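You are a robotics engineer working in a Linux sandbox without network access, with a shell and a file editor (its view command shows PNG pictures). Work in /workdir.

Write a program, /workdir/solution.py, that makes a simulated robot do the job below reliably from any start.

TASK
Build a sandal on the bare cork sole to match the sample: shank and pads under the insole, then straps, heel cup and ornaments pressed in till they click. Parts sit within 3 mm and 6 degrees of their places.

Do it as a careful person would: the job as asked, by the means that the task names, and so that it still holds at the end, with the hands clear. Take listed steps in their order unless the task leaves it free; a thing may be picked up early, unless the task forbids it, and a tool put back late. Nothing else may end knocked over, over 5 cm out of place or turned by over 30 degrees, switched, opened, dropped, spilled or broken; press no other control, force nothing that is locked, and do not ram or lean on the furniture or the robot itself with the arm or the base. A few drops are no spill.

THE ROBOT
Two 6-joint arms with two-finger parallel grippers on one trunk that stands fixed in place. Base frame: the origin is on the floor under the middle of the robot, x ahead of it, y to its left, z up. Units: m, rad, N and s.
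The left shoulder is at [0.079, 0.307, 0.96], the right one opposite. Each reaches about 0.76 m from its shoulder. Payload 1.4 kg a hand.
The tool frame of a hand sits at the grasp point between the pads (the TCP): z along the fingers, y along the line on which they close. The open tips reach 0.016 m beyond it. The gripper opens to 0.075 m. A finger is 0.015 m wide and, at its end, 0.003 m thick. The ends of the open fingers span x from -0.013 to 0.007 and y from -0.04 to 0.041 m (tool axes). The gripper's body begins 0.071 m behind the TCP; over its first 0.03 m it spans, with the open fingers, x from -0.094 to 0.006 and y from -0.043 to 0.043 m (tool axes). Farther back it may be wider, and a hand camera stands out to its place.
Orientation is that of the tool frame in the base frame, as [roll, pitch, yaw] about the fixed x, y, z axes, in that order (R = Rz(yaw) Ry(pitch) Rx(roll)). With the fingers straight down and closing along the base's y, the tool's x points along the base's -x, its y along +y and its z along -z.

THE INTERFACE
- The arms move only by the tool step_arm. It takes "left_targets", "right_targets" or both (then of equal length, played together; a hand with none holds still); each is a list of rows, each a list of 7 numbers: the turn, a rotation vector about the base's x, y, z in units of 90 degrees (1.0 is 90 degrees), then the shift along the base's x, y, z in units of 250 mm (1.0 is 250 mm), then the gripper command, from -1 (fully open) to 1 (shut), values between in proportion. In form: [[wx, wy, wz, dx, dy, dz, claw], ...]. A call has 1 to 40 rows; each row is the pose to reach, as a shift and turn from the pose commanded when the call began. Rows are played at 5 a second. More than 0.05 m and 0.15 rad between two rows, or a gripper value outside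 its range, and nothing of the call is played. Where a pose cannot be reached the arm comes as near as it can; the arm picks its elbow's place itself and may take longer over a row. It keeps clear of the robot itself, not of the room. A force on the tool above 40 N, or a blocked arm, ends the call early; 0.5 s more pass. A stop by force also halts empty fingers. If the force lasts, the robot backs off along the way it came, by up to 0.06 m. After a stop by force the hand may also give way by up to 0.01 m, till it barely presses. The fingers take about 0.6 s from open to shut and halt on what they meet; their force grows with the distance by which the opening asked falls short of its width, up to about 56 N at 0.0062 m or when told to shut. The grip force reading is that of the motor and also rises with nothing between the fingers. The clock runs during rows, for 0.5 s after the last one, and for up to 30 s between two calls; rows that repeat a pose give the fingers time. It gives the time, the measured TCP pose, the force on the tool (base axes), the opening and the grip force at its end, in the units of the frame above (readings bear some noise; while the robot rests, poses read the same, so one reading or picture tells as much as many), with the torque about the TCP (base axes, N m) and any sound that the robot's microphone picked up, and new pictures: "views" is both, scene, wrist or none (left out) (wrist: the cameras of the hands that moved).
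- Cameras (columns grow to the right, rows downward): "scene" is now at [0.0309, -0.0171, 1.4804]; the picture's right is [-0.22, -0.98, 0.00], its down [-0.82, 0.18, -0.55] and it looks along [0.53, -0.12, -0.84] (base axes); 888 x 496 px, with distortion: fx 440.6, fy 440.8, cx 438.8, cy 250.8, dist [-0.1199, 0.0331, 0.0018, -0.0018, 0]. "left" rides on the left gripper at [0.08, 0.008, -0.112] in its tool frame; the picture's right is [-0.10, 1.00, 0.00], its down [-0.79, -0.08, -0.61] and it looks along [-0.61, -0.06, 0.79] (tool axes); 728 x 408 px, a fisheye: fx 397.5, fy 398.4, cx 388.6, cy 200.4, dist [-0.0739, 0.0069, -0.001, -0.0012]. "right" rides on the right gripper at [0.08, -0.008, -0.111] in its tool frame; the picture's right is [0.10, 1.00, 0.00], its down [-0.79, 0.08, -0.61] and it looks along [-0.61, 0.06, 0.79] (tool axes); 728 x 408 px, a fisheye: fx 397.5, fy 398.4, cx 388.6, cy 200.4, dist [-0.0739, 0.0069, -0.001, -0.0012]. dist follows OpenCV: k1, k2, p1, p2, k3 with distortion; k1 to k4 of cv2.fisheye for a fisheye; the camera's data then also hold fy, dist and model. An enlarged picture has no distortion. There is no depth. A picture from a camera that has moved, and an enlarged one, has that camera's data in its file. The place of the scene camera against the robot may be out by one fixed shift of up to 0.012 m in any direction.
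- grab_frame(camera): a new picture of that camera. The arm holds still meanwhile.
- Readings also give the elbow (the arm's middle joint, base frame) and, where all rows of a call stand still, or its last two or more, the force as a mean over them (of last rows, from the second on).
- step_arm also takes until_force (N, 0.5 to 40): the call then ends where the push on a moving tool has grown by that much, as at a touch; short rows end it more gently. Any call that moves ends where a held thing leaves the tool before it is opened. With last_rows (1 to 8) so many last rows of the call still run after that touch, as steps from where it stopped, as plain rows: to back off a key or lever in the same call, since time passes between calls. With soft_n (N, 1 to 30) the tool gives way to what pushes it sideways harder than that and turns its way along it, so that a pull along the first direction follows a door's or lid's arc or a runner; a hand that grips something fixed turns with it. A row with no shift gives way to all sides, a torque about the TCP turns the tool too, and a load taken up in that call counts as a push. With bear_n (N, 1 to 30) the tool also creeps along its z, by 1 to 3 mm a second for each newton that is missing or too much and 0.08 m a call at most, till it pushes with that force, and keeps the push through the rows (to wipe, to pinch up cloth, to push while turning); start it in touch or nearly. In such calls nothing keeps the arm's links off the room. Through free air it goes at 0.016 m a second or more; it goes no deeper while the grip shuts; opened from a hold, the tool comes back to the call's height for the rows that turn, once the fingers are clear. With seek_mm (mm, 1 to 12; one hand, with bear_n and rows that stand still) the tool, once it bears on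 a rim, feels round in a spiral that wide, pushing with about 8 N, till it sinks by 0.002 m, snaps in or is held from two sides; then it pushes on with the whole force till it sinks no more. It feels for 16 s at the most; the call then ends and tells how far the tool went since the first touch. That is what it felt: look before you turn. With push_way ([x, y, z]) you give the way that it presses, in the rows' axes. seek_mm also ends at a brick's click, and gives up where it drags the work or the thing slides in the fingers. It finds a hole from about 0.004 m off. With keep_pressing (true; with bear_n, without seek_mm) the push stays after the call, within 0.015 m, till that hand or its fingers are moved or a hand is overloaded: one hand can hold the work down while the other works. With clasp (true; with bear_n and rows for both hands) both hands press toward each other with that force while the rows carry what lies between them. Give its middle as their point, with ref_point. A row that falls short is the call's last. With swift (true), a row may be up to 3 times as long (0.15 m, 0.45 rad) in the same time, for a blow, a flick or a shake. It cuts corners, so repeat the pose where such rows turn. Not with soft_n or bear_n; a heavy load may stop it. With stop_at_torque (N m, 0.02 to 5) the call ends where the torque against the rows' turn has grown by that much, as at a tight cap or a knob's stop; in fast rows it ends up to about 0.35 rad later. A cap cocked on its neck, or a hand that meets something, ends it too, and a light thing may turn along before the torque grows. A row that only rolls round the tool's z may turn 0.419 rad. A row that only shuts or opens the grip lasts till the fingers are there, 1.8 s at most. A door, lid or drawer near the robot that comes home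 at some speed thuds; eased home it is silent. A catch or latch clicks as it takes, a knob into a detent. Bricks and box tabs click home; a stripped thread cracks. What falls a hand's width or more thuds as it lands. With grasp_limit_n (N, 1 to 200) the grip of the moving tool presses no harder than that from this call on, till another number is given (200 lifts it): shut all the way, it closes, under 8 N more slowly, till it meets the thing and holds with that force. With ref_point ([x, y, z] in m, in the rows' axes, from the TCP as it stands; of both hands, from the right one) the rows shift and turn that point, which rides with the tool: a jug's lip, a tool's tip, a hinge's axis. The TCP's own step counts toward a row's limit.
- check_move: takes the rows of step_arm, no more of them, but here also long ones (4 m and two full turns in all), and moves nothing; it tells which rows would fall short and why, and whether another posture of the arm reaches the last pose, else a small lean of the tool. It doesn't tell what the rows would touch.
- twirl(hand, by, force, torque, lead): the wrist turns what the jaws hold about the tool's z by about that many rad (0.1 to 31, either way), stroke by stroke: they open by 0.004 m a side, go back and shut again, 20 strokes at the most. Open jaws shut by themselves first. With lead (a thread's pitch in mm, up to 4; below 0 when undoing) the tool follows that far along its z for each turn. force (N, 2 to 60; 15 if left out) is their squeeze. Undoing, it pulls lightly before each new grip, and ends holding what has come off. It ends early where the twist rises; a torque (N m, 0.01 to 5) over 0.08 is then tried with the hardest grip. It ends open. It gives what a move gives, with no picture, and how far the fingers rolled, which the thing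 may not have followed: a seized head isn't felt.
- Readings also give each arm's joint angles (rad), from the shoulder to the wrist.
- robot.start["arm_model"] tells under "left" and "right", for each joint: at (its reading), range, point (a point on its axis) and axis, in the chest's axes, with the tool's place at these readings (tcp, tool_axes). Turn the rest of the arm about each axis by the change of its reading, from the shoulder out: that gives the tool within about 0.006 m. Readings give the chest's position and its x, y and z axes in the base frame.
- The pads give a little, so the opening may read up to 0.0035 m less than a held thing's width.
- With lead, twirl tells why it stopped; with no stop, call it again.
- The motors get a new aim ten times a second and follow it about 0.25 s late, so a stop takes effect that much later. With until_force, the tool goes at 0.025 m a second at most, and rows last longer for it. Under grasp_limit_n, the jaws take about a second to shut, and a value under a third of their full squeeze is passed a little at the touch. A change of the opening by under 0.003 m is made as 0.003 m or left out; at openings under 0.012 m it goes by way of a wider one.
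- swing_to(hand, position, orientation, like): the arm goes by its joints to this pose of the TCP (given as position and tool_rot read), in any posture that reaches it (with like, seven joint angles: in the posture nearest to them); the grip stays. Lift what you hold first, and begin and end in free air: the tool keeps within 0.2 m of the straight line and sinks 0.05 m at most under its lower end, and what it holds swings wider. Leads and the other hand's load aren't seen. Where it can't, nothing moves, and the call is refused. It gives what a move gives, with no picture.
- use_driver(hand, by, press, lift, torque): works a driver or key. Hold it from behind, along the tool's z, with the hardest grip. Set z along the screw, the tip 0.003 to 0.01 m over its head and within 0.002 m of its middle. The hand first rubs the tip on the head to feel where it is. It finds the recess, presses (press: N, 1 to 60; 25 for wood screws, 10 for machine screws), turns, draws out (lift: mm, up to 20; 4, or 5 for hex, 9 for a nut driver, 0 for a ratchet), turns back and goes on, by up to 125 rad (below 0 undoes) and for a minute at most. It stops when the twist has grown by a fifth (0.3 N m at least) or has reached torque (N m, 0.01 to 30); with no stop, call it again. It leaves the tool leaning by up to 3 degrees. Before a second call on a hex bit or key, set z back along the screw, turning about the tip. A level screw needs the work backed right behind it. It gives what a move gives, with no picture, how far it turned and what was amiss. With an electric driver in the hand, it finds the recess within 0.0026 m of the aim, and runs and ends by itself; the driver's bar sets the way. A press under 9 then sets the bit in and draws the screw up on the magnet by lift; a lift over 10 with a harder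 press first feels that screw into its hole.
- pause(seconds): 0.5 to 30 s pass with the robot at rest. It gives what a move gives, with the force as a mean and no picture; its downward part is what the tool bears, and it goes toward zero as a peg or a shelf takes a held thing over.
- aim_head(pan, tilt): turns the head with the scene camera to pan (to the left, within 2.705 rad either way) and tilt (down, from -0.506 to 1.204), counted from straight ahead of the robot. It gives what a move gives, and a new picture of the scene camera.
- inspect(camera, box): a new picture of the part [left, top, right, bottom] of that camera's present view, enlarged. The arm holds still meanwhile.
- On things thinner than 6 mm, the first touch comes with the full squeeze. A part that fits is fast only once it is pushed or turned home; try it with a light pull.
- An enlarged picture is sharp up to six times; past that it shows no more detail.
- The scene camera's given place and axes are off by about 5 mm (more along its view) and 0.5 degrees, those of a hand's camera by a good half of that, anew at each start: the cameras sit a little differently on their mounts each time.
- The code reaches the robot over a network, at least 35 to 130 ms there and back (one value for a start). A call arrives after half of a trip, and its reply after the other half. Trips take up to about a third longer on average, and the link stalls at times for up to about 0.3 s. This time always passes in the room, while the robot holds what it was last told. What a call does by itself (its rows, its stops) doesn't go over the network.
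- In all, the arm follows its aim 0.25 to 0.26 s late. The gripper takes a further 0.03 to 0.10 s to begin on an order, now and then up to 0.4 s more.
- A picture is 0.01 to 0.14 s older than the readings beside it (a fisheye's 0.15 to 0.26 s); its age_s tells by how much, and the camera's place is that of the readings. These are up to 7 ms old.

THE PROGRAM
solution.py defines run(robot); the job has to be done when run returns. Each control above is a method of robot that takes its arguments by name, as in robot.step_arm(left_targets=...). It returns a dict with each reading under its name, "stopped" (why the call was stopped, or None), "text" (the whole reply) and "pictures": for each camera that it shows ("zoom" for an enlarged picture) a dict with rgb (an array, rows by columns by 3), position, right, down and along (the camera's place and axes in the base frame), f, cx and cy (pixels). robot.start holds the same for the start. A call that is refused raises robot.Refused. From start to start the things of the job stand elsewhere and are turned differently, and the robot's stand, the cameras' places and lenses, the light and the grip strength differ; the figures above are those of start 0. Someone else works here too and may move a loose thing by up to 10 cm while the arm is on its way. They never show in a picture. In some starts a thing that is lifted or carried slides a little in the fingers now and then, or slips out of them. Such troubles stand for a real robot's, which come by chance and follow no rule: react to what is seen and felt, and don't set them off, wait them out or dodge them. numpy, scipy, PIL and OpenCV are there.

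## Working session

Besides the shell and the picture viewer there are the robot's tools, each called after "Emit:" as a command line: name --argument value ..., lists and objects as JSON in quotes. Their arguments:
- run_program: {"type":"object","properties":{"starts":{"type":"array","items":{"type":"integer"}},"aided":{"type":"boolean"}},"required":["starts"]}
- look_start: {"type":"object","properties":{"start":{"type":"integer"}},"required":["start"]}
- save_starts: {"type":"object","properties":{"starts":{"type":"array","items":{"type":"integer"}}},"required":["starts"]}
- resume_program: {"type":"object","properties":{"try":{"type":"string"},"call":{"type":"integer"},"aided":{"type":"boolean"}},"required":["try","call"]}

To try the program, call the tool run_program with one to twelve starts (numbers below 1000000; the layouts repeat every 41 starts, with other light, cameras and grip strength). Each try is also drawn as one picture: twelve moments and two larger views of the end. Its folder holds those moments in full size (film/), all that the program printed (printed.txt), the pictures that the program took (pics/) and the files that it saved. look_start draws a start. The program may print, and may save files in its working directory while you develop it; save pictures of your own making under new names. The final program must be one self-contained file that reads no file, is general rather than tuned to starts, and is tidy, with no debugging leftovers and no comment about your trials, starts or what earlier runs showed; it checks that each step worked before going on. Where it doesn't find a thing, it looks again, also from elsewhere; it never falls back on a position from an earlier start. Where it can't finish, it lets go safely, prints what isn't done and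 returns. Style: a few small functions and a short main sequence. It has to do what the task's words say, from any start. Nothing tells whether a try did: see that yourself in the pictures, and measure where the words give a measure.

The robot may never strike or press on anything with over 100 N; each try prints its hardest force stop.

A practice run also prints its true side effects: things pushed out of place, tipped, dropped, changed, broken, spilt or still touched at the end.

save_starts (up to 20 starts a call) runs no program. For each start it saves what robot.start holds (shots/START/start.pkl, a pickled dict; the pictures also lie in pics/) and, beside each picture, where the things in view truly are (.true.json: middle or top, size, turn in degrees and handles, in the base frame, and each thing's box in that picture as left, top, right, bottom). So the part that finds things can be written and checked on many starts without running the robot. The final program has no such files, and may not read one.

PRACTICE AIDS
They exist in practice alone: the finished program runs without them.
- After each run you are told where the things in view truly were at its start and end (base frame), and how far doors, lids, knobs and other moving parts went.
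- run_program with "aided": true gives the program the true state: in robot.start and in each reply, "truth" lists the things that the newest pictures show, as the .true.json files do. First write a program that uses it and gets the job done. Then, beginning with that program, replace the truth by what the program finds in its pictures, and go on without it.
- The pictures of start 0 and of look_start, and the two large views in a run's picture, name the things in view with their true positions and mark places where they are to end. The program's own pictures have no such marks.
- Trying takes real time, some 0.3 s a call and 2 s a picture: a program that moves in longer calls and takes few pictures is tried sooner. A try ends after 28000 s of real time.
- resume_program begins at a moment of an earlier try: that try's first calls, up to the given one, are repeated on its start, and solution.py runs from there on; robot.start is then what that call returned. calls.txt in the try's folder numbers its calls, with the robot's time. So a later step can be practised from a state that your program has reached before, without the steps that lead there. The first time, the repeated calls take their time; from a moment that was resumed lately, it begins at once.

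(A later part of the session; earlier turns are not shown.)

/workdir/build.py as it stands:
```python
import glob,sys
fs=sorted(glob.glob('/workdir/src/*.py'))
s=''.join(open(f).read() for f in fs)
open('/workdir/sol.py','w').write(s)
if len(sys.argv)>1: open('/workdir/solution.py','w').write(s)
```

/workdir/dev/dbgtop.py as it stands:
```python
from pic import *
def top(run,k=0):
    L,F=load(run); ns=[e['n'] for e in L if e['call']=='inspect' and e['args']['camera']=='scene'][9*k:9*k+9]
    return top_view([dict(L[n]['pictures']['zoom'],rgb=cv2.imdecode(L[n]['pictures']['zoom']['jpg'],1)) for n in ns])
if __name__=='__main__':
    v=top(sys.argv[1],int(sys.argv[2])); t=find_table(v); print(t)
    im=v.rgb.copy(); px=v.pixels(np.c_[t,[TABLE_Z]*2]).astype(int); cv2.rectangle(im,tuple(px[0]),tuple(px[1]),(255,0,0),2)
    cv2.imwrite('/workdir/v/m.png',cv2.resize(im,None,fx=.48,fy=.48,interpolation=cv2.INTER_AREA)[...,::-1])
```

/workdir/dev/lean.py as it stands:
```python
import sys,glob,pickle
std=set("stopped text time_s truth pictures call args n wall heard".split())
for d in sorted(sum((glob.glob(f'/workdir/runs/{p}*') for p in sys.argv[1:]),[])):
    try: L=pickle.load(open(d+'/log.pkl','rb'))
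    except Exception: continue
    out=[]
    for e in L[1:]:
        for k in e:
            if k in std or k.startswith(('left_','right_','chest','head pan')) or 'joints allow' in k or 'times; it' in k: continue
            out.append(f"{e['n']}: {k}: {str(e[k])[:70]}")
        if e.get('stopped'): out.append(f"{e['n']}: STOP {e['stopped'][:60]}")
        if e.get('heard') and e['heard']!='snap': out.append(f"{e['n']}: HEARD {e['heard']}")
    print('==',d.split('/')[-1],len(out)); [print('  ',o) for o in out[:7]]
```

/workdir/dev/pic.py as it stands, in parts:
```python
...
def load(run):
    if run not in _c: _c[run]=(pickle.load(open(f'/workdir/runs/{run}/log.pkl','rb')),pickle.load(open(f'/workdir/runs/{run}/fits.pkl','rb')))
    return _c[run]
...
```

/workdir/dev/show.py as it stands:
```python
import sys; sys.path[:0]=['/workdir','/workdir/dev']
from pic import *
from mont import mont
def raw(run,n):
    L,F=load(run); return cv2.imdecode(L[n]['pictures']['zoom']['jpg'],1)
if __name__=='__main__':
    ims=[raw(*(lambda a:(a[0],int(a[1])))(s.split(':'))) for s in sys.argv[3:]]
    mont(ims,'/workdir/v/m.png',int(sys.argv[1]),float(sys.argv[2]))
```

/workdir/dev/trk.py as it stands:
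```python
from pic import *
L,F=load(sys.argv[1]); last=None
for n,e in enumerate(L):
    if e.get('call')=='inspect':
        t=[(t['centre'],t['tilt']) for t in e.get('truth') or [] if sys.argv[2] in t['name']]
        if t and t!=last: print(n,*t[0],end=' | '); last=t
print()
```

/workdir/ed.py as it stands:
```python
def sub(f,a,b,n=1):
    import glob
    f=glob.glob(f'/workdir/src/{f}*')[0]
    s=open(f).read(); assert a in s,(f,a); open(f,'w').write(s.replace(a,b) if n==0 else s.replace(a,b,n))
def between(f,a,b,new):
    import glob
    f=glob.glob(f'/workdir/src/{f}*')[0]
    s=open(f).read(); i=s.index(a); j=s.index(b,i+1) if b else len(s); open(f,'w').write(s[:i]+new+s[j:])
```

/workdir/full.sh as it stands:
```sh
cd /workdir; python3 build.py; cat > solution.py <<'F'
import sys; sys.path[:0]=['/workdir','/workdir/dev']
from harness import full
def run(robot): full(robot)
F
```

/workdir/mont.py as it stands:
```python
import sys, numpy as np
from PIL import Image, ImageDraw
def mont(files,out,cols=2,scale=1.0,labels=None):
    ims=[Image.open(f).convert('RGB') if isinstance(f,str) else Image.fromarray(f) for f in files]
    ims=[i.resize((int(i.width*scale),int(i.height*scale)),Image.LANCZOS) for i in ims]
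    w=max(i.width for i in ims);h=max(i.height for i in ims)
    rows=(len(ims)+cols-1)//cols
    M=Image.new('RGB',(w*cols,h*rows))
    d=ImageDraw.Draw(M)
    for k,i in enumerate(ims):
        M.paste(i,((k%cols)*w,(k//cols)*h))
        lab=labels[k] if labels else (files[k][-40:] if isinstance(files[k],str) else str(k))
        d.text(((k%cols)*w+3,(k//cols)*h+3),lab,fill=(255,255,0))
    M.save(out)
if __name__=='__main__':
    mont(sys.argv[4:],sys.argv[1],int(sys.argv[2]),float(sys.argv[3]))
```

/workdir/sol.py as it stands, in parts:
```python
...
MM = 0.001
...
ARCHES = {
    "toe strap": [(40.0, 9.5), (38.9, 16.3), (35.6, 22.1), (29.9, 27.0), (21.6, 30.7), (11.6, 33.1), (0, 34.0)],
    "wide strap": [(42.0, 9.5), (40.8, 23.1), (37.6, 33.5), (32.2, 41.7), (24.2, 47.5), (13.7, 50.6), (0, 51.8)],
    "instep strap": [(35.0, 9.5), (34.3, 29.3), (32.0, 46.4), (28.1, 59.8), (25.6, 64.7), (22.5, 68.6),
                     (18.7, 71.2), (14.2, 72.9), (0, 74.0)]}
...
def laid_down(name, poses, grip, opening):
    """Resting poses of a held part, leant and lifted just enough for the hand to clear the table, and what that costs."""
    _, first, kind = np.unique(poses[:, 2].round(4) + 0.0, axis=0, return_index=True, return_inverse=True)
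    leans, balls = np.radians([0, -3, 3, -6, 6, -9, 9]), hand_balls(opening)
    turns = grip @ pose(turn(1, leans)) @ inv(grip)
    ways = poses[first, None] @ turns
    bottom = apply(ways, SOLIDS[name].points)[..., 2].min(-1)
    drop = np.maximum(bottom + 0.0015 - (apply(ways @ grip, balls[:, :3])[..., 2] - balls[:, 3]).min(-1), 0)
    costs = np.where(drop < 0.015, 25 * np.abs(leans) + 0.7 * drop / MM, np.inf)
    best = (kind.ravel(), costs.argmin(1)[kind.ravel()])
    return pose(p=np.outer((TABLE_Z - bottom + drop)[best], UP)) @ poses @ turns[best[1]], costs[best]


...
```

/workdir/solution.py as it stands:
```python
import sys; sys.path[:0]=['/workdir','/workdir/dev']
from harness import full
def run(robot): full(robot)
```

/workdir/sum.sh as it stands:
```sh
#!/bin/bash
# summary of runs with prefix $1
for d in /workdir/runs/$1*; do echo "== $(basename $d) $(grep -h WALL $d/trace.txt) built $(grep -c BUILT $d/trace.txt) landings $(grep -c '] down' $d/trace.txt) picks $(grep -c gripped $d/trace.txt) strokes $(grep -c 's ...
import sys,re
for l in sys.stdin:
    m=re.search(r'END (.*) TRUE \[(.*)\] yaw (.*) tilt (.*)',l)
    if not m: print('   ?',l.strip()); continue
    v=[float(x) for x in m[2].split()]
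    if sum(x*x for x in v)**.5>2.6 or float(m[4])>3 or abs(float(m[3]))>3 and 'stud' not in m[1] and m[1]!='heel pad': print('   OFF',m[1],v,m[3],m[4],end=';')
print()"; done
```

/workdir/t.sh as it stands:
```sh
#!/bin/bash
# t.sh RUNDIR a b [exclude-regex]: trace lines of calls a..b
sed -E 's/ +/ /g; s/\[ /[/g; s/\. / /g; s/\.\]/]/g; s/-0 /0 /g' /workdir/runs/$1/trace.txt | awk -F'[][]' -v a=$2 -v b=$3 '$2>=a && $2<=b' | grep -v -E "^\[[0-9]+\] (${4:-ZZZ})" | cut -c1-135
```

```bash
cd /workdir && python3 - <<'E'
from ed import *
sub('60_','''    costs = np.where(drop < 0.015, 25 * np.abs(leans) + 0.7 * drop / MM, np.inf)
''','''    tipsy = np.abs(25 * leans + 800 * leans ** 3 * (name in ARCHES))
    costs = np.where(drop < 0.015, tipsy + 0.7 * drop / MM, np.inf)
''')
E
python3 build.py; cd dev; sed -i "s/for expr in (.*):/for expr in ('',):/" tlean.py; python3 tlean.py "toe strap" 080_start105 080_start106 080_start111 078_start83 080_start109 2>&1 | cut -c1-200; cd ..; ./t.sh 080_start109 63 135 "sole|carrier|evenness|sample|stand|sign|buckle|small|large|heel|fore|insole" | head -50 | cut -c1-100
```

```text
080_start105  | l c23.4 own9.1 slant 51 tilt 6 low 0.9 | r c2.0 own0.3 slant 90 seat
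080_start106  | r c20.0 own7.5 slant 53 tilt 3 low 1.5 | r c2.1 own0.3 slant 90 seat
080_start111  | r c21.6 own6.9 slant 53 tilt 3 low 1.4 | r c4.5 own0.5 slant 90 seat
078_start83  | r c22.2 own8.4 slant 51 tilt 6 low 0.7 | r c2.0 own0.3 slant 90 seat
080_start109  | l c26.4 own0.6 slant 1 tilt 90 low 0.0 | l c19.2 own6.7 slant 53 tilt 3 low 1.4 | l c2.1 own0.4 slant 90 seat
[64] wide strap r q 0.92 n 418 [1.4 -1.7 -3.7 -0.8 0.5 -0.3]
[64] scan [66.5 -28.9 74 ] {}
[68] instep strap l q 0.95 n 437 [6.2 -2.5 2.8 -0.2 -0.2 1.5]
[68] scan [46.5 -10.5 74 ] {'large stud': array([555., -63., 747])}
[71] shank l q 0.95 n 500 [7.6 11.7 -2.3 0.6 -0.4 1.1]
[73] shank l q 0.75 n 455 [4.1 1.4 0.3 1.3 0.1 0.8]
[76] felt shank [3 -1.3 0.7] [0.8, 0.8, -0.1]
[79] at grasp [-2.3 0 -5.2 0.5 11.4 -3.5]
[80] at grasp [-3.6 0.5 -5.5 -5.2 19.6 3 ]
[81] TROUBLE something is in the way of the fingers
[83] scan [67.3 43.8 74 ] {'shank': array([647., 442., 758])}
[85] shank l q 0.85 n 364 [-2.6 -2.6 0.8 3.4 4.2 0.1]
[87] shank l q 0.89 n 456 [6.6 7.8 -7.8 7.2 13.2 1.4]
[90] shank l q 0.79 n 408 [-1.8 -6.5 -1.3 -0.7 0 -0.5]
[93] shank l q 0.88 n 423 [1.9 10.6 1.5 1 0.4 1.2]
[96] shank l q 0.90 n 451 [-3.7 -14.3 -0.1 -1.8 -3.4 -1.4]
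[98] shank l q 0.95 n 359 [-0.2 2.8 2.9 0.2 1.1 -0.1]
[98] TROUBLE the hand does not get to the shank
[101] scan [64.8 44 74 ] {'shank': array([647., 442., 754])}
[104] shank l q 0.98 n 432 [0.3 -1.8 -2.3 -0.3 -0.7 0.1]
[106] shank l q 0.94 n 372 [0.8 2.7 2.1 -5 -2 -0.9]
[108] shank l q 0.84 n 467 [-0.4 -1.5 -2 0.5 -0.2 -0.5]
[109] at grasp [-2.8 1.8 -5.5 -0.5 7.8 3.4]
[110] at grasp [-2.4 0.7 -5.1 -0.9 9 -0.9]
[111] TROUBLE something is in the way of the fingers
[114] scan [64.8 44.1 74 ] {'shank': array([649., 442., 753])}
[116] shank l q 0.95 n 449 [3.6 5.1 -2.3 5.7 10.5 0.9]
[118] shank l q 0.88 n 434 [2.3 0 -0.7 3.6 6.4 1.8]
[120] shank l q 0.87 n 449 [-1.2 1 0.3 -1.1 -0.9 -0.8]
[121] at grasp [0.4 0.7 -2.7 2.7 1.3 4.6]
[122] at grasp [-1.2 -0.1 -1.1 -1.8 2.9 -0.9]
[123] at grasp [-2 0.9 -1.5 -1.4 9.3 3.6]
[124] at grasp [-1 0.3 -1.2 1.2 3.1 0 ]
[125] at grasp [-1.3 0.5 -0.7 -2 6.3 3.9]
[126] gripped shank 13.2 13.999999999985999 30.4
[128] hold shank l q 0.66 n 580 [-2.3 -3.3 1.9 -0.9 4.5 0.2]
[130] hold shank l q 0.72 n 580 [-1.5 0.1 0.7 0.2 0.5 0 ]
[130] aim [4.2 -5.5 -7.1 -0.3 -1.1 -0.5] miss 9.4 tilt 1.3 TRUE [-8.2 5.7 9.9] yaw 0.0 tilt 10
[132] hold shank l q 0.72 n 580 [-2 0.2 1 0.4 0.2 -0.1]
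[132] aim [-0.6 0.7 -5.3 0 0.5 0.1] miss 1.5 tilt 0.2 TRUE [-3.2 -0.3 7.9] yaw 0.0 tilt 9
[134] hold shank l q 0.72 n 580 [-2.2 0.2 1.1 0.5 0.2 -0.1]
[134] aim [-1.6 -0.5 -5.7 -0.3 0.7 -0.1] miss 1.0 tilt 0.2 TRUE [-2.2 0.7 8.9] yaw 0.0 tilt 10
```

```bash
cd /workdir && ./full.sh; df -h /workdir | tail -1
```

```text
/dev/vda        252G   24G   58G  30% /
```

Emit:
run_program --starts '[123,124,125,126,127,128,129,130]' --aided true

```text
start 123: the program ran to its end; ended at 1829 s after 836 calls; force stops 0; side effects: none; picture: runs/081_start123/film.png
truly, at the start (base frame, m): cork sole middle [0.569, -0.141, 0.757], turned -180.0 degrees; shoe shank middle [0.586, 0.181, 0.755], turned -157.0 degrees; heel pad middle [0.698, 0.248, 0.744], turned 167.0 degrees; forefoot pad middle [0.513, 0.262, 0.744], turned -31.0 degrees; leather insole middle [0.44, 0.148, 0.756], turned 174.0 degrees; heel cup middle [0.467, -0.15, 0.763], turned 0.0 degrees; toe strap middle [0.549, -0.358, 0.749], turned 146.0 degrees; wide strap middle [0.453, -0.045, 0.757], turned -147.0 degrees; instep strap middle [0.441, -0.559, 0.753], turned 77.0 degrees; small dome stud middle [0.449, -0.228, 0.747], turned 29.0 degrees; sandal buckle middle [0.673, -0.518, 0.762], turned 172.0 degrees; large dome stud middle [0.617, -0.432, 0.747], turned -72.0 degrees; insole rest middle [0.441, 0.15, 0.747], turned -96.0 degrees; shank block middle [0.586, 0.181, 0.746], turned -67.0 degrees
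truly, at the end (base frame, m): cork sole middle [0.567, -0.143, 0.757], turned -179.0 degrees; heel pad middle [0.566, -0.052, 0.766], turned 135.0 degrees; leather insole middle [0.567, -0.142, 0.773], turned -179.0 degrees; heel cup middle [0.567, -0.043, 0.793], turned -179.0 degrees; toe strap middle [0.566, -0.216, 0.782], turned -179.0 degrees; wide strap middle [0.569, -0.172, 0.791], turned 1.0 degrees; instep strap middle [0.569, -0.12, 0.802], turned -180.0 degrees; small dome stud middle [0.566, -0.216, 0.802], turned 14.0 degrees; sandal buckle middle [0.569, -0.172, 0.818], turned -180.0 degrees; large dome stud middle [0.569, -0.12, 0.842], turned -42.0 degrees
insole: the fingers missed the insole
insole: the fingers missed the insole
insole: it slipped out of the fingers
insole: the insole is not held as it should be
insole: the fingers missed the insole

start 124: the program ran to its end; ended at 1254 s after 620 calls; force stops 0; side effects: none; picture: runs/081_start124/film.png
truly, at the start (base frame, m): cork sole middle [0.469, -0.041, 0.757], turned -180.0 degrees; shoe shank middle [0.551, 0.269, 0.755], turned 153.0 degrees; heel pad middle [0.648, 0.252, 0.744], turned 70.0 degrees; forefoot pad middle [0.463, 0.159, 0.744], turned -9.0 degrees; leather insole middle [0.344, 0.203, 0.756], turned 174.0 degrees; heel cup middle [0.467, -0.251, 0.763], turned 175.0 degrees; toe strap middle [0.341, -0.083, 0.749], turned 13.0 degrees; wide strap middle [0.309, -0.253, 0.757], turned -78.0 degrees; instep strap middle [0.621, -0.466, 0.753], turned -133.0 degrees; small dome stud middle [0.367, -0.228, 0.747], turned -10.0 degrees; sandal buckle middle [0.601, -0.367, 0.762], turned 178.0 degrees; large dome stud middle [0.514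, -0.439, 0.747], turned -109.0 degrees; insole rest middle [0.344, 0.204, 0.747], turned -96.0 degrees; ornament stand middle [0.564, -0.366, 0.749], turned -92.0 degrees; shank block middle [0.551, 0.269, 0.746], turned -117.0 degrees; finished sandal middle [0.614, 0.021, 0.795], turned 174.0 degrees
truly, at the end (base frame, m): cork sole middle [0.47, -0.041, 0.757], turned -179.0 degrees; shoe shank middle [0.471, -0.023, 0.768], turned 1.0 degrees; forefoot pad middle [0.47, -0.094, 0.766], turned 1.0 degrees; leather insole middle [0.47, -0.042, 0.773], turned -179.0 degrees; heel cup middle [0.469, 0.059, 0.793], turned -179.0 degrees; toe strap middle [0.468, -0.115, 0.782], turned 1.0 degrees; wide strap middle [0.472, -0.071, 0.791], turned -179.0 degrees; instep strap middle [0.471, -0.019, 0.802], turned -179.0 degrees; small dome stud middle [0.468, -0.115, 0.802], turned 6.0 degrees; sandal buckle middle [0.472, -0.071, 0.818], turned -180.0 degrees; large dome stud middle [0.471, -0.019, 0.842], turned -47.0 degrees; insole rest middle [0.349, 0.209, 0.747], turned -96.0 degrees
toe strap: it slipped out of the fingers
wide strap: it slipped out of the fingers
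heel cup: the heel cup is not where it was

start 125: the program ran to its end; ended at 2075 s after 767 calls; force stops 0; side effects: none; picture: runs/081_start125/film.png
truly, at the start (base frame, m): cork sole middle [0.478, -0.024, 0.757], turned 179.0 degrees; shoe shank middle [0.438, 0.174, 0.755], turned -159.0 degrees; heel pad middle [0.45, 0.319, 0.744], turned 146.0 degrees; forefoot pad middle [0.529, 0.254, 0.744], turned 40.0 degrees; leather insole middle [0.325, 0.26, 0.756], turned -180.0 degrees; heel cup middle [0.606, -0.389, 0.763], turned -66.0 degrees; toe strap middle [0.359, -0.134, 0.749], turned -34.0 degrees; wide strap middle [0.354, 0.066, 0.757], turned -39.0 degrees; instep strap middle [0.413, -0.44, 0.753], turned 21.0 degrees; small dome stud middle [0.468, -0.43, 0.747], turned -154.0 degrees; sandal buckle middle [0.52, -0.277, 0.762], turned 153.0 degrees; large dome stud middle [0.315, -0.318, 0.747], turned -25.0 degrees; ornament stand middle [0.486, -0.26, 0.749], turned -117.0 degrees; insole rest middle [0.325, 0.262, 0.747], turned -90.0 degrees; shank block middle [0.438, 0.174, 0.746], turned -69.0 degrees; sample sign middle [0.64, -0.205, 0.765], turned -90.0 degrees
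truly, at the end (base frame, m): cork sole middle [0.479, -0.027, 0.757], turned 178.0 degrees; shoe shank middle [0.48, -0.009, 0.768], turned 178.0 degrees; heel pad middle [0.482, 0.063, 0.766], turned 176.0 degrees; leather insole middle [0.479, -0.028, 0.773], turned 178.0 degrees; heel cup middle [0.481, 0.026, 0.804], turned -106.0 degrees; toe strap middle [0.473, -0.101, 0.782], turned -2.0 degrees; wide strap middle [0.479, -0.057, 0.791], turned -2.0 degrees; instep strap middle [0.481, -0.005, 0.802], turned 178.0 degrees; small dome stud middle [0.468, -0.43, 0.747], turned -154.0 degrees; sandal buckle middle [0.52, -0.277, 0.762], turned 153.0 degrees; large dome stud middle [0.315, -0.318, 0.747], turned -25.0 degrees; insole rest middle [0.325, 0.262, 0.747], turned -90.0 degrees
heel cup: the heel cup is not where it was
heel cup: it slipped out of the fingers
heel cup: the heel cup is nowhere to be seen
heel cup: the fingers missed the heel cup
heel cup: the heel cup is not where it was
heel cup: the heel cup is not where it was
heel cup: the heel cup is not where it was
heel cup: the hand does not get to the heel cup
heel cup: the fingers missed the heel cup
heel cup: the heel cup is not where it was
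heel cup: the heel cup is not where it was
heel cup: the fingers missed the heel cup
heel cup: the heel cup is not where it was
heel cup: the heel cup is nowhere to be seen
Stopped: the heel cup could not be fitted. Not fitted: heel cup, small stud, buckle, large stud.

start 126: the program ran to its end; ended at 1150 s after 547 calls; force stops 0; side effects: none; picture: runs/081_start126/film.png
truly, at the start (base frame, m): cork sole middle [0.476, 0.166, 0.757], turned 178.0 degrees; shoe shank middle [0.53, 0.484, 0.755], turned -173.0 degrees; heel pad middle [0.478, 0.376, 0.744], turned -152.0 degrees; forefoot pad middle [0.651, 0.325, 0.744], turned 135.0 degrees; leather insole middle [0.33, 0.388, 0.756], turned 178.0 degrees; heel cup middle [0.504, -0.032, 0.763], turned 7.0 degrees; toe strap middle [0.355, 0.108, 0.749], turned 164.0 degrees; wide strap middle [0.356, 0.201, 0.757], turned -176.0 degrees; instep strap middle [0.398, -0.244, 0.753], turned -48.0 degrees; small dome stud middle [0.503, -0.273, 0.747], turned -101.0 degrees; sandal buckle middle [0.515, -0.116, 0.762], turned -171.0 degrees; large dome stud middle [0.333, -0.119, 0.747], turned -137.0 degrees; vacuum flask middle [0.4, -0.62, 1.086], turned 0.0 degrees; insole rest middle [0.331, 0.389, 0.747], turned -92.0 degrees; finished sandal middle [0.603, 0.153, 0.795], turned 179.0 degrees; mug middle [0.36, -0.78, 1.007], turned 150.0 degrees
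truly, at the end (base frame, m): cork sole middle [0.477, 0.169, 0.757], turned 177.0 degrees; shoe shank middle [0.479, 0.185, 0.768], turned -3.0 degrees; heel pad middle [0.481, 0.259, 0.766], turned 82.0 degrees; forefoot pad middle [0.473, 0.115, 0.766], turned 177.0 degrees; leather insole middle [0.477, 0.169, 0.773], turned 178.0 degrees; heel cup middle [0.482, 0.268, 0.793], turned 177.0 degrees; toe strap middle [0.471, 0.095, 0.782], turned -2.0 degrees; wide strap middle [0.477, 0.139, 0.791], turned 178.0 degrees; instep strap middle [0.48, 0.191, 0.802], turned 177.0 degrees; small dome stud middle [0.471, 0.095, 0.802], turned -120.0 degrees; sandal buckle middle [0.477, 0.139, 0.818], turned 178.0 degrees; large dome stud middle [0.48, 0.191, 0.842], turned -83.0 degrees; vacuum flask middle [0.4, -0.62, 1.086], turned 0.0 degrees; insole rest middle [0.331, 0.389, 0.747], turned -92.0 degrees; flask cup middle [0.4, -0.62, 1.192], turned 0.0 degrees; mug middle [0.36, -0.78, 1.007], turned 150.0 degrees
instep strap: the instep strap is not where it was

start 127: the program ran to its end; ended at 1142 s after 559 calls; force stops 0; side effects: none; picture: runs/081_start127/film.png
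truly, at the start (base frame, m): cork sole middle [0.468, 0.121, 0.757], turned -179.0 degrees; shoe shank middle [0.535, 0.368, 0.755], turned -179.0 degrees; heel pad middle [0.629, 0.344, 0.744], turned 153.0 degrees; forefoot pad middle [0.362, 0.176, 0.744], turned -10.0 degrees; leather insole middle [0.36, 0.393, 0.756], turned 176.0 degrees; heel cup middle [0.5, -0.072, 0.763], turned -67.0 degrees; toe strap middle [0.367, -0.145, 0.749], turned 89.0 degrees; wide strap middle [0.342, 0.011, 0.757], turned 39.0 degrees; instep strap middle [0.647, -0.28, 0.753], turned -4.0 degrees; small dome stud middle [0.418, -0.058, 0.747], turned -82.0 degrees; sandal buckle middle [0.548, -0.251, 0.762], turned -157.0 degrees; large dome stud middle [0.4, -0.24, 0.747], turned 87.0 degrees; insole rest middle [0.361, 0.394, 0.747], turned -94.0 degrees; shank block middle [0.535, 0.368, 0.746], turned -89.0 degrees; finished sandal middle [0.59, 0.118, 0.795], turned -179.0 degrees; ornament stand middle [0.513, -0.265, 0.749], turned -67.0 degrees
truly, at the end (base frame, m): cork sole middle [0.467, 0.121, 0.757], turned -179.0 degrees; shoe shank middle [0.469, 0.139, 0.768], turned 1.0 degrees; heel pad middle [0.465, 0.211, 0.766], turned 91.0 degrees; forefoot pad middle [0.467, 0.067, 0.766], turned 1.0 degrees; leather insole middle [0.467, 0.121, 0.773], turned -179.0 degrees; heel cup middle [0.466, 0.22, 0.793], turned -179.0 degrees; toe strap middle [0.466, 0.047, 0.782], turned -179.0 degrees; wide strap middle [0.469, 0.091, 0.791], turned -178.0 degrees; instep strap middle [0.469, 0.143, 0.802], turned -179.0 degrees; small dome stud middle [0.466, 0.047, 0.802], turned -65.0 degrees; sandal buckle middle [0.469, 0.091, 0.818], turned -179.0 degrees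; large dome stud middle [0.469, 0.143, 0.842], turned 173.0 degrees; insole rest middle [0.361, 0.394, 0.747], turned -94.0 degrees; vacuum flask middle [0.4, -0.67, 1.086], turned 0.0 degrees; flask cup middle [0.4, -0.67, 1.192], turned 0.0 degrees
heel cup: it slipped out of the fingers

start 128: the program ran to its end; ended at 1098 s after 565 calls; force stops 0; side effects: none; picture: runs/081_start128/film.png
truly, at the start (base frame, m): cork sole middle [0.469, -0.091, 0.757], turned -180.0 degrees; shoe shank middle [0.462, 0.169, 0.755], turned -174.0 degrees; heel pad middle [0.553, 0.22, 0.744], turned -76.0 degrees; forefoot pad middle [0.371, 0.332, 0.744], turned 178.0 degrees; leather insole middle [0.36, 0.187, 0.756], turned 175.0 degrees; heel cup middle [0.56, -0.279, 0.763], turned 119.0 degrees; toe strap middle [0.368, -0.093, 0.749], turned -60.0 degrees; wide strap middle [0.494, -0.562, 0.757], turned 99.0 degrees; instep strap middle [0.416, -0.358, 0.753], turned 154.0 degrees; small dome stud middle [0.334, -0.505, 0.747], turned -56.0 degrees; large dome stud middle [0.323, -0.469, 0.747], turned -7.0 degrees; insole rest middle [0.361, 0.188, 0.747], turned -95.0 degrees; shank block middle [0.462, 0.169, 0.746], turned -84.0 degrees; ornament stand middle [0.595, -0.394, 0.749], turned -91.0 degrees; sample sign middle [0.64, -0.305, 0.765], turned -90.0 degrees; finished sandal middle [0.606, 0.017, 0.795], turned -178.0 degrees
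truly, at the end (base frame, m): cork sole middle [0.469, -0.091, 0.757], turned 180.0 degrees; shoe shank middle [0.471, -0.074, 0.768], turned 180.0 degrees; forefoot pad middle [0.468, -0.145, 0.766], turned -180.0 degrees; leather insole middle [0.469, -0.092, 0.773], turned -180.0 degrees; heel cup middle [0.47, 0.009, 0.793], turned 180.0 degrees; toe strap middle [0.467, -0.165, 0.782], turned 0.0 degrees; wide strap middle [0.471, -0.121, 0.791], turned 180.0 degrees; instep strap middle [0.471, -0.069, 0.802], turned 180.0 degrees; small dome stud middle [0.467, -0.165, 0.802], turned 6.0 degrees; sandal buckle middle [0.471, -0.121, 0.818], turned 180.0 degrees; large dome stud middle [0.471, -0.069, 0.842], turned 114.0 degrees; insole rest middle [0.361, 0.188, 0.747], turned -95.0 degrees
heel pad: the fingers missed the heel pad

start 129: the program ran to its end; ended at 1080 s after 547 calls; force stops 0; side effects: none; picture: runs/081_start129/film.png
truly, at the start (base frame, m): cork sole middle [0.48, 0.275, 0.757], turned -178.0 degrees; shoe shank middle [0.511, 0.541, 0.755], turned -153.0 degrees; heel pad middle [0.357, 0.368, 0.744], turned 175.0 degrees; forefoot pad middle [0.373, 0.425, 0.744], turned -1.0 degrees; leather insole middle [0.364, 0.585, 0.756], turned -173.0 degrees; heel cup middle [0.381, 0.234, 0.763], turned 89.0 degrees; toe strap middle [0.554, -0.221, 0.749], turned -86.0 degrees; wide strap middle [0.559, 0.023, 0.757], turned -83.0 degrees; instep strap middle [0.317, -0.178, 0.753], turned -97.0 degrees; small dome stud middle [0.532, -0.15, 0.747], turned 81.0 degrees; sandal buckle middle [0.455, 0.003, 0.762], turned 178.0 degrees; large dome stud middle [0.391, -0.146, 0.747], turned -155.0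 degrees; ornament stand middle [0.417, 0.004, 0.749], turned -92.0 degrees; finished sandal middle [0.614, 0.287, 0.795], turned 174.0 degrees; insole rest middle [0.364, 0.586, 0.747], turned -83.0 degrees; shank block middle [0.511, 0.541, 0.746], turned -63.0 degrees
truly, at the end (base frame, m): cork sole middle [0.478, 0.274, 0.757], turned -179.0 degrees; shoe shank middle [0.479, 0.292, 0.768], turned 1.0 degrees; heel pad middle [0.477, 0.364, 0.766], turned -3.0 degrees; forefoot pad middle [0.479, 0.22, 0.766], turned 1.0 degrees; leather insole middle [0.479, 0.274, 0.773], turned -179.0 degrees; heel cup middle [0.477, 0.374, 0.793], turned -179.0 degrees; toe strap middle [0.478, 0.2, 0.782], turned -178.0 degrees; wide strap middle [0.481, 0.244, 0.791], turned 2.0 degrees; instep strap middle [0.48, 0.296, 0.802], turned 1.0 degrees; small dome stud middle [0.478, 0.2, 0.802], turned 103.0 degrees; sandal buckle middle [0.481, 0.244, 0.818], turned -178.0 degrees; large dome stud middle [0.48, 0.296, 0.842], turned -94.0 degrees; vacuum flask middle [0.4, -0.52, 1.086], turned 0.0 degrees; flask cup middle [0.4, -0.52, 1.192], turned 0.0 degrees; mug middle [0.36, -0.68, 1.007], turned 150.0 degrees; insole rest middle [0.364, 0.586, 0.747], turned -83.0 degrees
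truly, parts that move: top tool chest drawer slides from 0 (shut) to 375 (open) mm: 0 at the start, 0 to 0 on the way, 0 at the end

start 130: the program ran to its end; ended at 1174 s after 597 calls; force stops 0; side effects: none; picture: runs/081_start130/film.png
truly, at the start (base frame, m): cork sole middle [0.476, 0.107, 0.757], turned -178.0 degrees; shoe shank middle [0.553, 0.379, 0.755], turned -177.0 degrees; heel pad middle [0.627, 0.329, 0.744], turned 88.0 degrees; forefoot pad middle [0.304, 0.172, 0.744], turned 118.0 degrees; leather insole middle [0.352, 0.347, 0.756], turned -180.0 degrees; heel cup middle [0.307, -0.165, 0.763], turned -61.0 degrees; toe strap middle [0.372, 0.03, 0.749], turned 75.0 degrees; wide strap middle [0.587, -0.372, 0.757], turned -69.0 degrees; instep strap middle [0.446, -0.422, 0.753], turned -94.0 degrees; small dome stud middle [0.373, -0.052, 0.747], turned -19.0 degrees; sandal buckle middle [0.526, -0.252, 0.762], turned 170.0 degrees; large dome stud middle [0.431, -0.193, 0.747], turned -151.0 degrees; insole rest middle [0.353, 0.349, 0.747], turned -90.0 degrees; ornament stand middle [0.489, -0.246, 0.749], turned -100.0 degrees; shank block middle [0.553, 0.379, 0.746], turned -87.0 degrees; finished sandal middle [0.627, 0.062, 0.795], turned -179.0 degrees
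truly, at the end (base frame, m): cork sole middle [0.475, 0.107, 0.757], turned -178.0 degrees; shoe shank middle [0.477, 0.125, 0.768], turned 2.0 degrees; heel pad middle [0.473, 0.197, 0.766], turned 92.0 degrees; forefoot pad middle [0.476, 0.054, 0.766], turned -178.0 degrees; leather insole middle [0.475, 0.107, 0.773], turned -178.0 degrees; heel cup middle [0.473, 0.207, 0.793], turned -178.0 degrees; toe strap middle [0.475, 0.034, 0.782], turned -178.0 degrees; wide strap middle [0.477, 0.078, 0.791], turned -178.0 degrees; instep strap middle [0.476, 0.13, 0.802], turned -178.0 degrees; small dome stud middle [0.475, 0.034, 0.802], turned 75.0 degrees; sandal buckle middle [0.477, 0.078, 0.818], turned -178.0 degrees; large dome stud middle [0.476, 0.13, 0.842], turned 106.0 degrees; insole rest middle [0.353, 0.349, 0.747], turned -90.0 degrees; vacuum flask middle [0.4, -0.72, 1.086], turned 0.0 degrees
```

```bash
cd /workdir && ./sum.sh 081 20 | cut -c1-120 | head -50; python3 dev/lean.py 081 | grep -v "so far" | cut -c1-160 | head -20; ./t.sh 081_start125 380 800 "sole|carrier|evenness|sample|stand|sign|buckle|small|large|fore|insole|instep|wide|toe|aim|landed" | cut -c1-110 | head -70
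```

```text
== 081_start123 [836] WALL 1670 MB 493 built 11 landings 17 picks 25 strokes 2
[242] TROUBLE the fingers missed the insole
[260] TROUBLE the fingers missed the insole
[290] TROUBLE it slipped out of the fingers
[345] TROUBLE the insole is not held as it should be
[364] TROUBLE the fingers missed the insole

== 081_start124 [620] WALL 1370 MB 482 built 11 landings 13 picks 19 strokes 1
[261] TROUBLE it slipped out of the fingers
[340] TROUBLE it slipped out of the fingers
[456] TROUBLE the heel cup is not where it was

== 081_start125 [767] WALL 1964 MB 500 built 7 landings 8 picks 16 strokes 0
[343] TROUBLE the heel cup is not where it was
[372] TROUBLE it slipped out of the fingers
[422] TROUBLE the heel cup is nowhere to be seen
[462] TROUBLE the fingers missed the heel cup
[523] TROUBLE the heel cup is not where it was
[535] TROUBLE the heel cup is not where it was
[552] TROUBLE the heel cup is not where it was
[595] TROUBLE the hand does not get to the heel cup
[614] TROUBLE the fingers missed the heel cup
[630] TROUBLE the heel cup is not where it was
[646] TROUBLE the heel cup is not where it was
[662] TROUBLE the fingers missed the heel cup
[709] TROUBLE the heel cup is not where it was
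[765] TROUBLE the heel cup is nowhere to be seen
   OFF heel cup [-2.3, -46.2, 10.9] 76.0 0;   OFF small stud [-6.0, -328.9, -54.6] 28.0 0;   OFF buckle [40.4, -219.9, -
== 081_start126 [547] WALL 1265 MB 481 built 11 landings 11 picks 18 strokes 0
[293] TROUBLE the instep strap is not where it was

== 081_start127 [559] WALL 1236 MB 463 built 11 landings 12 picks 19 strokes 0
[370] TROUBLE it slipped out of the fingers

== 081_start128 [565] WALL 1212 MB 475 built 11 landings 13 picks 19 strokes 0
[103] TROUBLE the fingers missed the heel pad

== 081_start129 [547] WALL 1126 MB 473 built 11 landings 12 picks 17 strokes 2

== 081_start130 [597] WALL 1327 MB 475 built 11 landings 17 picks 18 strokes 0

== 081_start123 513
   169: stopped in row 3 (left hand): the arm was blocked (hand on something outside); the commanded pose is
   169: STOP stopped in row 3 (left hand): the arm was blocked (hand on s
   171: stopped in row 5 (left hand): the arm was blocked (hand on something outside); the commanded pose is
   171: STOP stopped in row 5 (left hand): the arm was blocked (hand on s
== 081_start124 4
   260: stopped in row 19 (right hand): the held thing left the tool; the commanded pose is now the measured o
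   260: STOP stopped in row 19 (right hand): the held thing left the tool
   339: stopped in row 12 (right hand): the held thing left the tool; the commanded pose is now the measured o
   339: STOP stopped in row 12 (right hand): the held thing left the tool
== 081_start125 2
   371: stopped in row 15 (left hand): the held thing left the tool; the commanded pose is now the measured o
   371: STOP stopped in row 15 (left hand): the held thing left the tool;
== 081_start126 85
   439: stopped in row 5 (right hand): the arm was blocked (hand on something outside); the commanded pose is
   439: STOP stopped in row 5 (right hand): the arm was blocked (hand on 
== 081_start127 58
   369: stopped in row 7 (left hand): the held thing left the tool; the commanded pose is now the measured o
   369: STOP stopped in row 7 (left hand): the held thing left the tool; 
   495: stopped in row 5 (right hand): the arm was blocked (hand on something outside); the commanded pose is
[381] scan [48.4 9.8 74 ] {}
[386] scan [57 10.8 74 ] {}
[391] scan [37 10.8 74 ] {}
[393] scan [57 -7.6 74 ] {}
[396] scan [37 -7.6 74 ] {}
[400] scan [57 29.2 74 ] {}
[403] scan [37 29.2 74 ] {}
[407] scan [57 -26 74] {}
[410] scan [37 -26 74] {}
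[413] scan [57 47.6 74 ] {}
[415] scan [37 47.6 74 ] {}
[420] scan [57 -44.4 74 ] {}
[422] scan [37 -44.4 74 ] {}
[422] TROUBLE the heel cup is nowhere to be seen
[425] scan [48 9.8 74 ] {}
[440] scan [57 10.8 74 ] {}
[445] scan [37 10.8 74 ] {}
[447] scan [57 -7.6 74 ] {}
[450] scan [37 -7.6 74 ] {'heel cup': array([477., 75., 793])}
[454] heel cup l q 0.53 n 326 [5.7 13.7 -12.8 -3.3 -0.1 -2.4]
[456] heel cup l q 0.55 n 319 [0 0 0.7 4.9 1.3 0.8]
[458] heel cup l q 0.55 n 310 [1.6 0.8 -0.5 0.1 0 -1.2]
[459] at grasp [1.2 -1.5 2.2 -4.1 -2 -3.1]
[460] at grasp [-1.5 -0.5 -1.7 -0.2 2.3 0.6]
[461] at grasp [-0.7 0.5 -0.6 2.6 1.6 -2.3]
[462] gripped heel cup 0.0 62.45175094236151 0.1
[462] TROUBLE the fingers missed the heel cup
[471] scan [48.6 11.2 74 ] {}
[486] scan [57 10.8 74 ] {}
[491] scan [37 10.8 74 ] {}
[496] scan [57 29.2 74 ] {}
[501] scan [57 -7.6 74 ] {}
[505] scan [37 29.2 74 ] {}
[508] scan [37 -7.6 74 ] {'heel cup': array([476., 77., 793])}
[512] heel cup l q 0.55 n 285 [3.3 -15.7 -9.6 -5.9 -0.9 1.9]
[514] heel cup l q 0.49 n 282 [-0.5 -7.3 -7.8 -6.9 1.5 -0.3]
[516] heel cup l q 0.54 n 302 [10.4 -6 -0.2 -6.3 -10.2 -3.7]
[518] heel cup l q 0.56 n 330 [-3.4 -8.8 -1.2 -15.6 -2.1 -3.3]
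[520] heel cup l q 0.46 n 319 [10.2 -5.8 -2.4 -4.2 -13.6 -1.4]
[523] heel cup l q 0.09 n 196 [3 4.2 0.1 -5.2 -5.9 2.1]
[523] TROUBLE the heel cup is not where it was
[528] scan [49.6 5.6 74 ] {'heel cup': array([483., 70., 789])}
[533] heel cup l q 0.58 n 273 [-0.7 -5.1 -3.4 -2.7 -0.1 0 ]
[535] heel cup l q 0.41 n 274 [3.5 -3.7 -4.8 0 -4 -3.4]
[535] TROUBLE the heel cup is not where it was
[540] scan [48.2 8.8 74 ] {'heel cup': array([482., 78., 777])}
[544] heel cup l q 0.70 n 285 [-3.8 -26.1 -0.4 -24.8 4.9 -7.5]
[546] heel cup l q 0.54 n 309 [-0.2 -7.2 -4.7 -9 1.7 -0.7]
[548] heel cup l q 0.58 n 328 [-3.7 0 2.2 0.1 6.2 1.2]
[550] heel cup l q 0.49 n 310 [0.1 -6.1 -4.3 -7.5 1.4 1 ]
[552] heel cup l q 0.42 n 270 [15.9 4.8 -6.1 7.2 -26.1 -0.9]
[552] TROUBLE the heel cup is not where it was
[557] scan [47.5 6.2 74 ] {}
[572] scan [57 10.8 74 ] {}
[577] scan [37 10.8 74 ] {}
[579] scan [57 -7.6 74 ] {}
[582] scan [37 -7.6 74 ] {'heel cup': array([478., 74., 793])}
[585] heel cup l q 0.78 n 322 [-0.3 -21.1 -13.2 -28.1 3.2 0.9]
[587] heel cup l q 0.63 n 304 [1.8 -5.2 -7.3 -3.3 -1.2 -0.9]
[589] heel cup l q 0.60 n 303 [2.6 -1.6 -2.2 -4.6 -2.3 -0.6]
[591] heel cup l q 0.65 n 285 [12.2 -19.6 4.2 -25.5 -15.5 -3.5]
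[593] heel cup l q 0.64 n 267 [-18.1 0.8 -7.5 -0.6 22 -4.9]
[595] heel cup l q 0.51 n 269 [11.8 3.2 1.5 10.6 -25.1 5.4]
[595] TROUBLE the hand does not get to the heel cup
[599] scan [48.8 5.4 74 ] {'heel cup': array([483., 68., 790])}
[603] heel cup l q 0.61 n 282 [-6.7 3.8 -1.5 -2.8 5.8 1.6]
[605] heel cup l q 0.63 n 313 [-0.5 -24.3 -14.1 -28.9 2.4 2.1]
[607] heel cup l q 0.59 n 308 [1.3 -3.4 -3.6 -4 0 0.6]
[609] heel cup l q 0.61 n 317 [7 -1.9 -1.1 -4.3 -9.1 0.4]
[611] heel cup l q 0.61 n 318 [-1.9 1.5 0.3 1.7 -0.4 0 ]
```

```bash
cd /workdir && python3 dev/trk.py 081_start125 "heel cup" | tail -14 | cut -c1-140; python3 dev/show.py 3 0.6 081_start125:381 081_start125:425 081_start125:386 081_start125:454 081_start125:528 081_start125:585
```

```text
8 [0.606, -0.389, 0.763] 90 | 343 [0.59, -0.462, 0.763] 90 | 353 [0.59, -0.462, 0.788] 90 | 356 [0.334, -0.068, 0.786] 1 | 364 [0.335, -0.06
```

View /workdir/v/m.png

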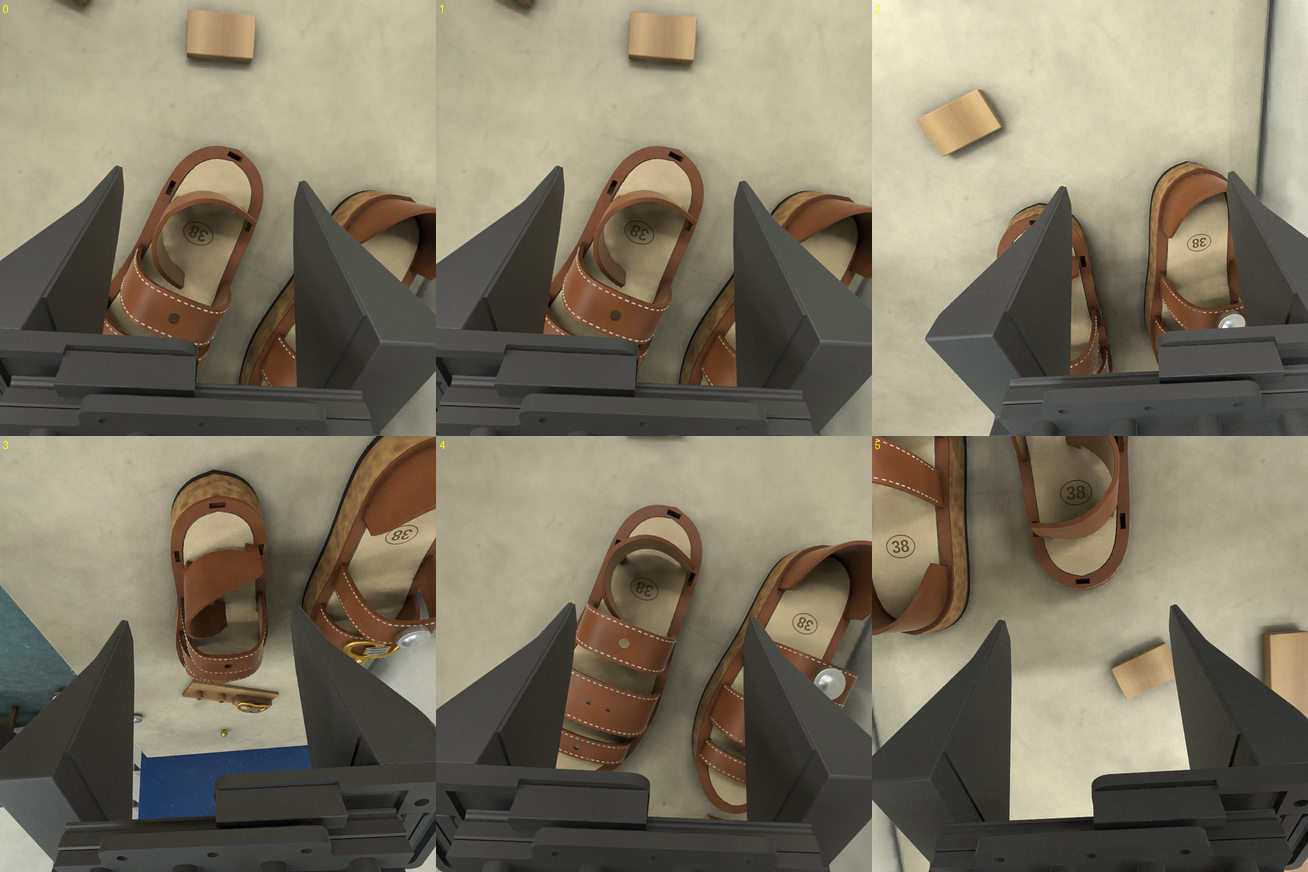

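```bash
cd /workdir && cat dev/dbgfind.py; cat dev/tfind.py; cd dev; python3 trk.py 081_start125 "heel cup" | tr '|' '\n' | tail -12 | tr '\n' '|'
```

```text
import sys; sys.path[:0]=['/workdir','/workdir/dev']
from pic import *
import sol
def setup(run,n):
    L,F=load(run); st=state(run,n); rd={}
    for e in L[:n+1]: rd.update({k:v for k,v in e.items() if k!='pictures'})
    side=L[n]['args']['camera']; d=st['hands'][side=='right']
    h=Hand.__new__(Hand); h.__dict__.update(d); h.nominal=Arm(side); h.rig=type('R',(),{'readings':rd})
    z=dict(L[n]['pictures']['zoom']); z['rgb']=cv2.imdecode(z['jpg'],1)
    return Picture(z,h.tool@h.mount),st,h.tool,h.width
if __name__=='__main__':
    run,n,name=sys.argv[1],int(sys.argv[2]),sys.argv[3]
    p,st,tool,width=setup(run,n)
    known=[(sandal(st['built']) if k=='sole' else SOLIDS[k],T) for k,T in st['poses'].items() if k!=name and np.linalg.norm(T[:3,3]-tool[:3,3])<.35]+[(fingers(round(width,1)),tool)]
    F=Finder(p,st['table'],known)
    g=sorted(F.guesses(name,SOLIDS[name]),key=lambda g:-g[0])
    print(len(g))
    for s,T in g[:12]:
        fit=F.check(name,SOLIDS[name],T); print(round(s,2),middle_of(name,T)*1e3,round(tilt_of(T)),'q',round(fit.quality,2),fit.seen,middle_of(name,fit.T)*1e3)
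    m=F.match(LEATHER if name in UPPERS else SOLIDS[name].material[0])
    ims=[cv2.resize(p.rgb,m.shape[::-1]),np.dstack([m*255]*3).astype(np.uint8),np.dstack([F.open*255,F.on_table*255,F.open*0]).astype(np.uint8)]
    from mont import mont; mont(ims,'/workdir/v/m.png',3,420/m.shape[0])
from dbgfind import *
from dbgtop import top
from tf import TRUE
import time
for a in sys.argv[1:]:
    run,n,name=a.split(':'); n=int(n); t=time.time()
    p,st,tool,width=setup(run,n)
    known=[(sandal(st['built']) if k=='sole' else SOLIDS[k],T) for k,T in st['poses'].items() if k!=name and np.linalg.norm(T[:3,3]-tool[:3,3])<.35]+[(fingers(round(width,1)),tool)]
    s,T=Finder(p,st['table'],known).find(name,SOLIDS[name])
    print(a,round(s,2),None if T is None else (middle_of(name,T)*1e3,round(tilt_of(T)),perched(name,T)),round(time.time()-t,1),'s')
8 [0.606, -0.389, 0.763] 90 | 343 [0.59, -0.462, 0.763] 90 | 353 [0.59, -0.462, 0.788] 90 | 356 [0.334, -0.068, 0.786] 1 | 364 [0.335, -0.066, 0.769] 0 | 370 [0.335, -0.066, 0.79] 0 | 381 [0.475, 0.041, 0.804] 0 | 623 [0.477, 0.038, 0.804] 0 | 671 [0.481, 0.026, 0.804] 0 | |
```

```bash
cd /workdir/dev && python3 dbgfind.py 081_start125 381 "heel cup"; python3 - <<'E'
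from dbgfind import *
L,F=load('081_start125')
print([t for t in L[381]['truth'] if 'cup' in str(t)][:1])
E
```

```text
990
0.21 [478.401  42.396 802.747] 0 q 0.9 213 [477.293  43.314 802.32 ]
0.2 [476.937  38.536 802.747] 0 q 0.92 210 [477.258  43.286 802.245]
0.19 [476.937  38.536 802.747] 0 q 0.86 212 [477.243  43.295 802.472]
0.18 [481.057  43.538 802.747] 0 q 0.77 204 [477.524  43.999 803.691]
0.18 [476.887  38.446 814.174] 26 q 0.54 198 [476.022  39.332 809.354]
0.17 [483.907  43.443 810.051] 26 q 0.29 208 [483.17   41.699 804.642]
0.17 [481.057  43.538 802.747] 0 q 0.49 204 [479.878  47.136 807.463]
0.17 [481.057  43.538 802.747] 0 q 0.47 196 [480.067  45.935 799.955]
0.17 [486.8    36.471 814.174] 26 q 0.35 204 [486.704  32.491 808.658]
0.17 [483.907  43.443 810.051] 26 q 0.31 207 [483.453  41.122 809.128]
0.17 [475.709  34.076 800.252] 174 q 0.43 174 [475.28   35.892 798.651]
0.17 [474.511  36.841 800.252] 174 q 0.48 188 [475.334  38.579 800.62 ]
[{'name': 'heel cup', 'centre': [0.475, 0.041, 0.804], 'size': [0.068, 0.047, 0.057], 'yaw': -115.0, 'tilt': 0, 'foot_top_z': [0.775, 0.832]}]
```

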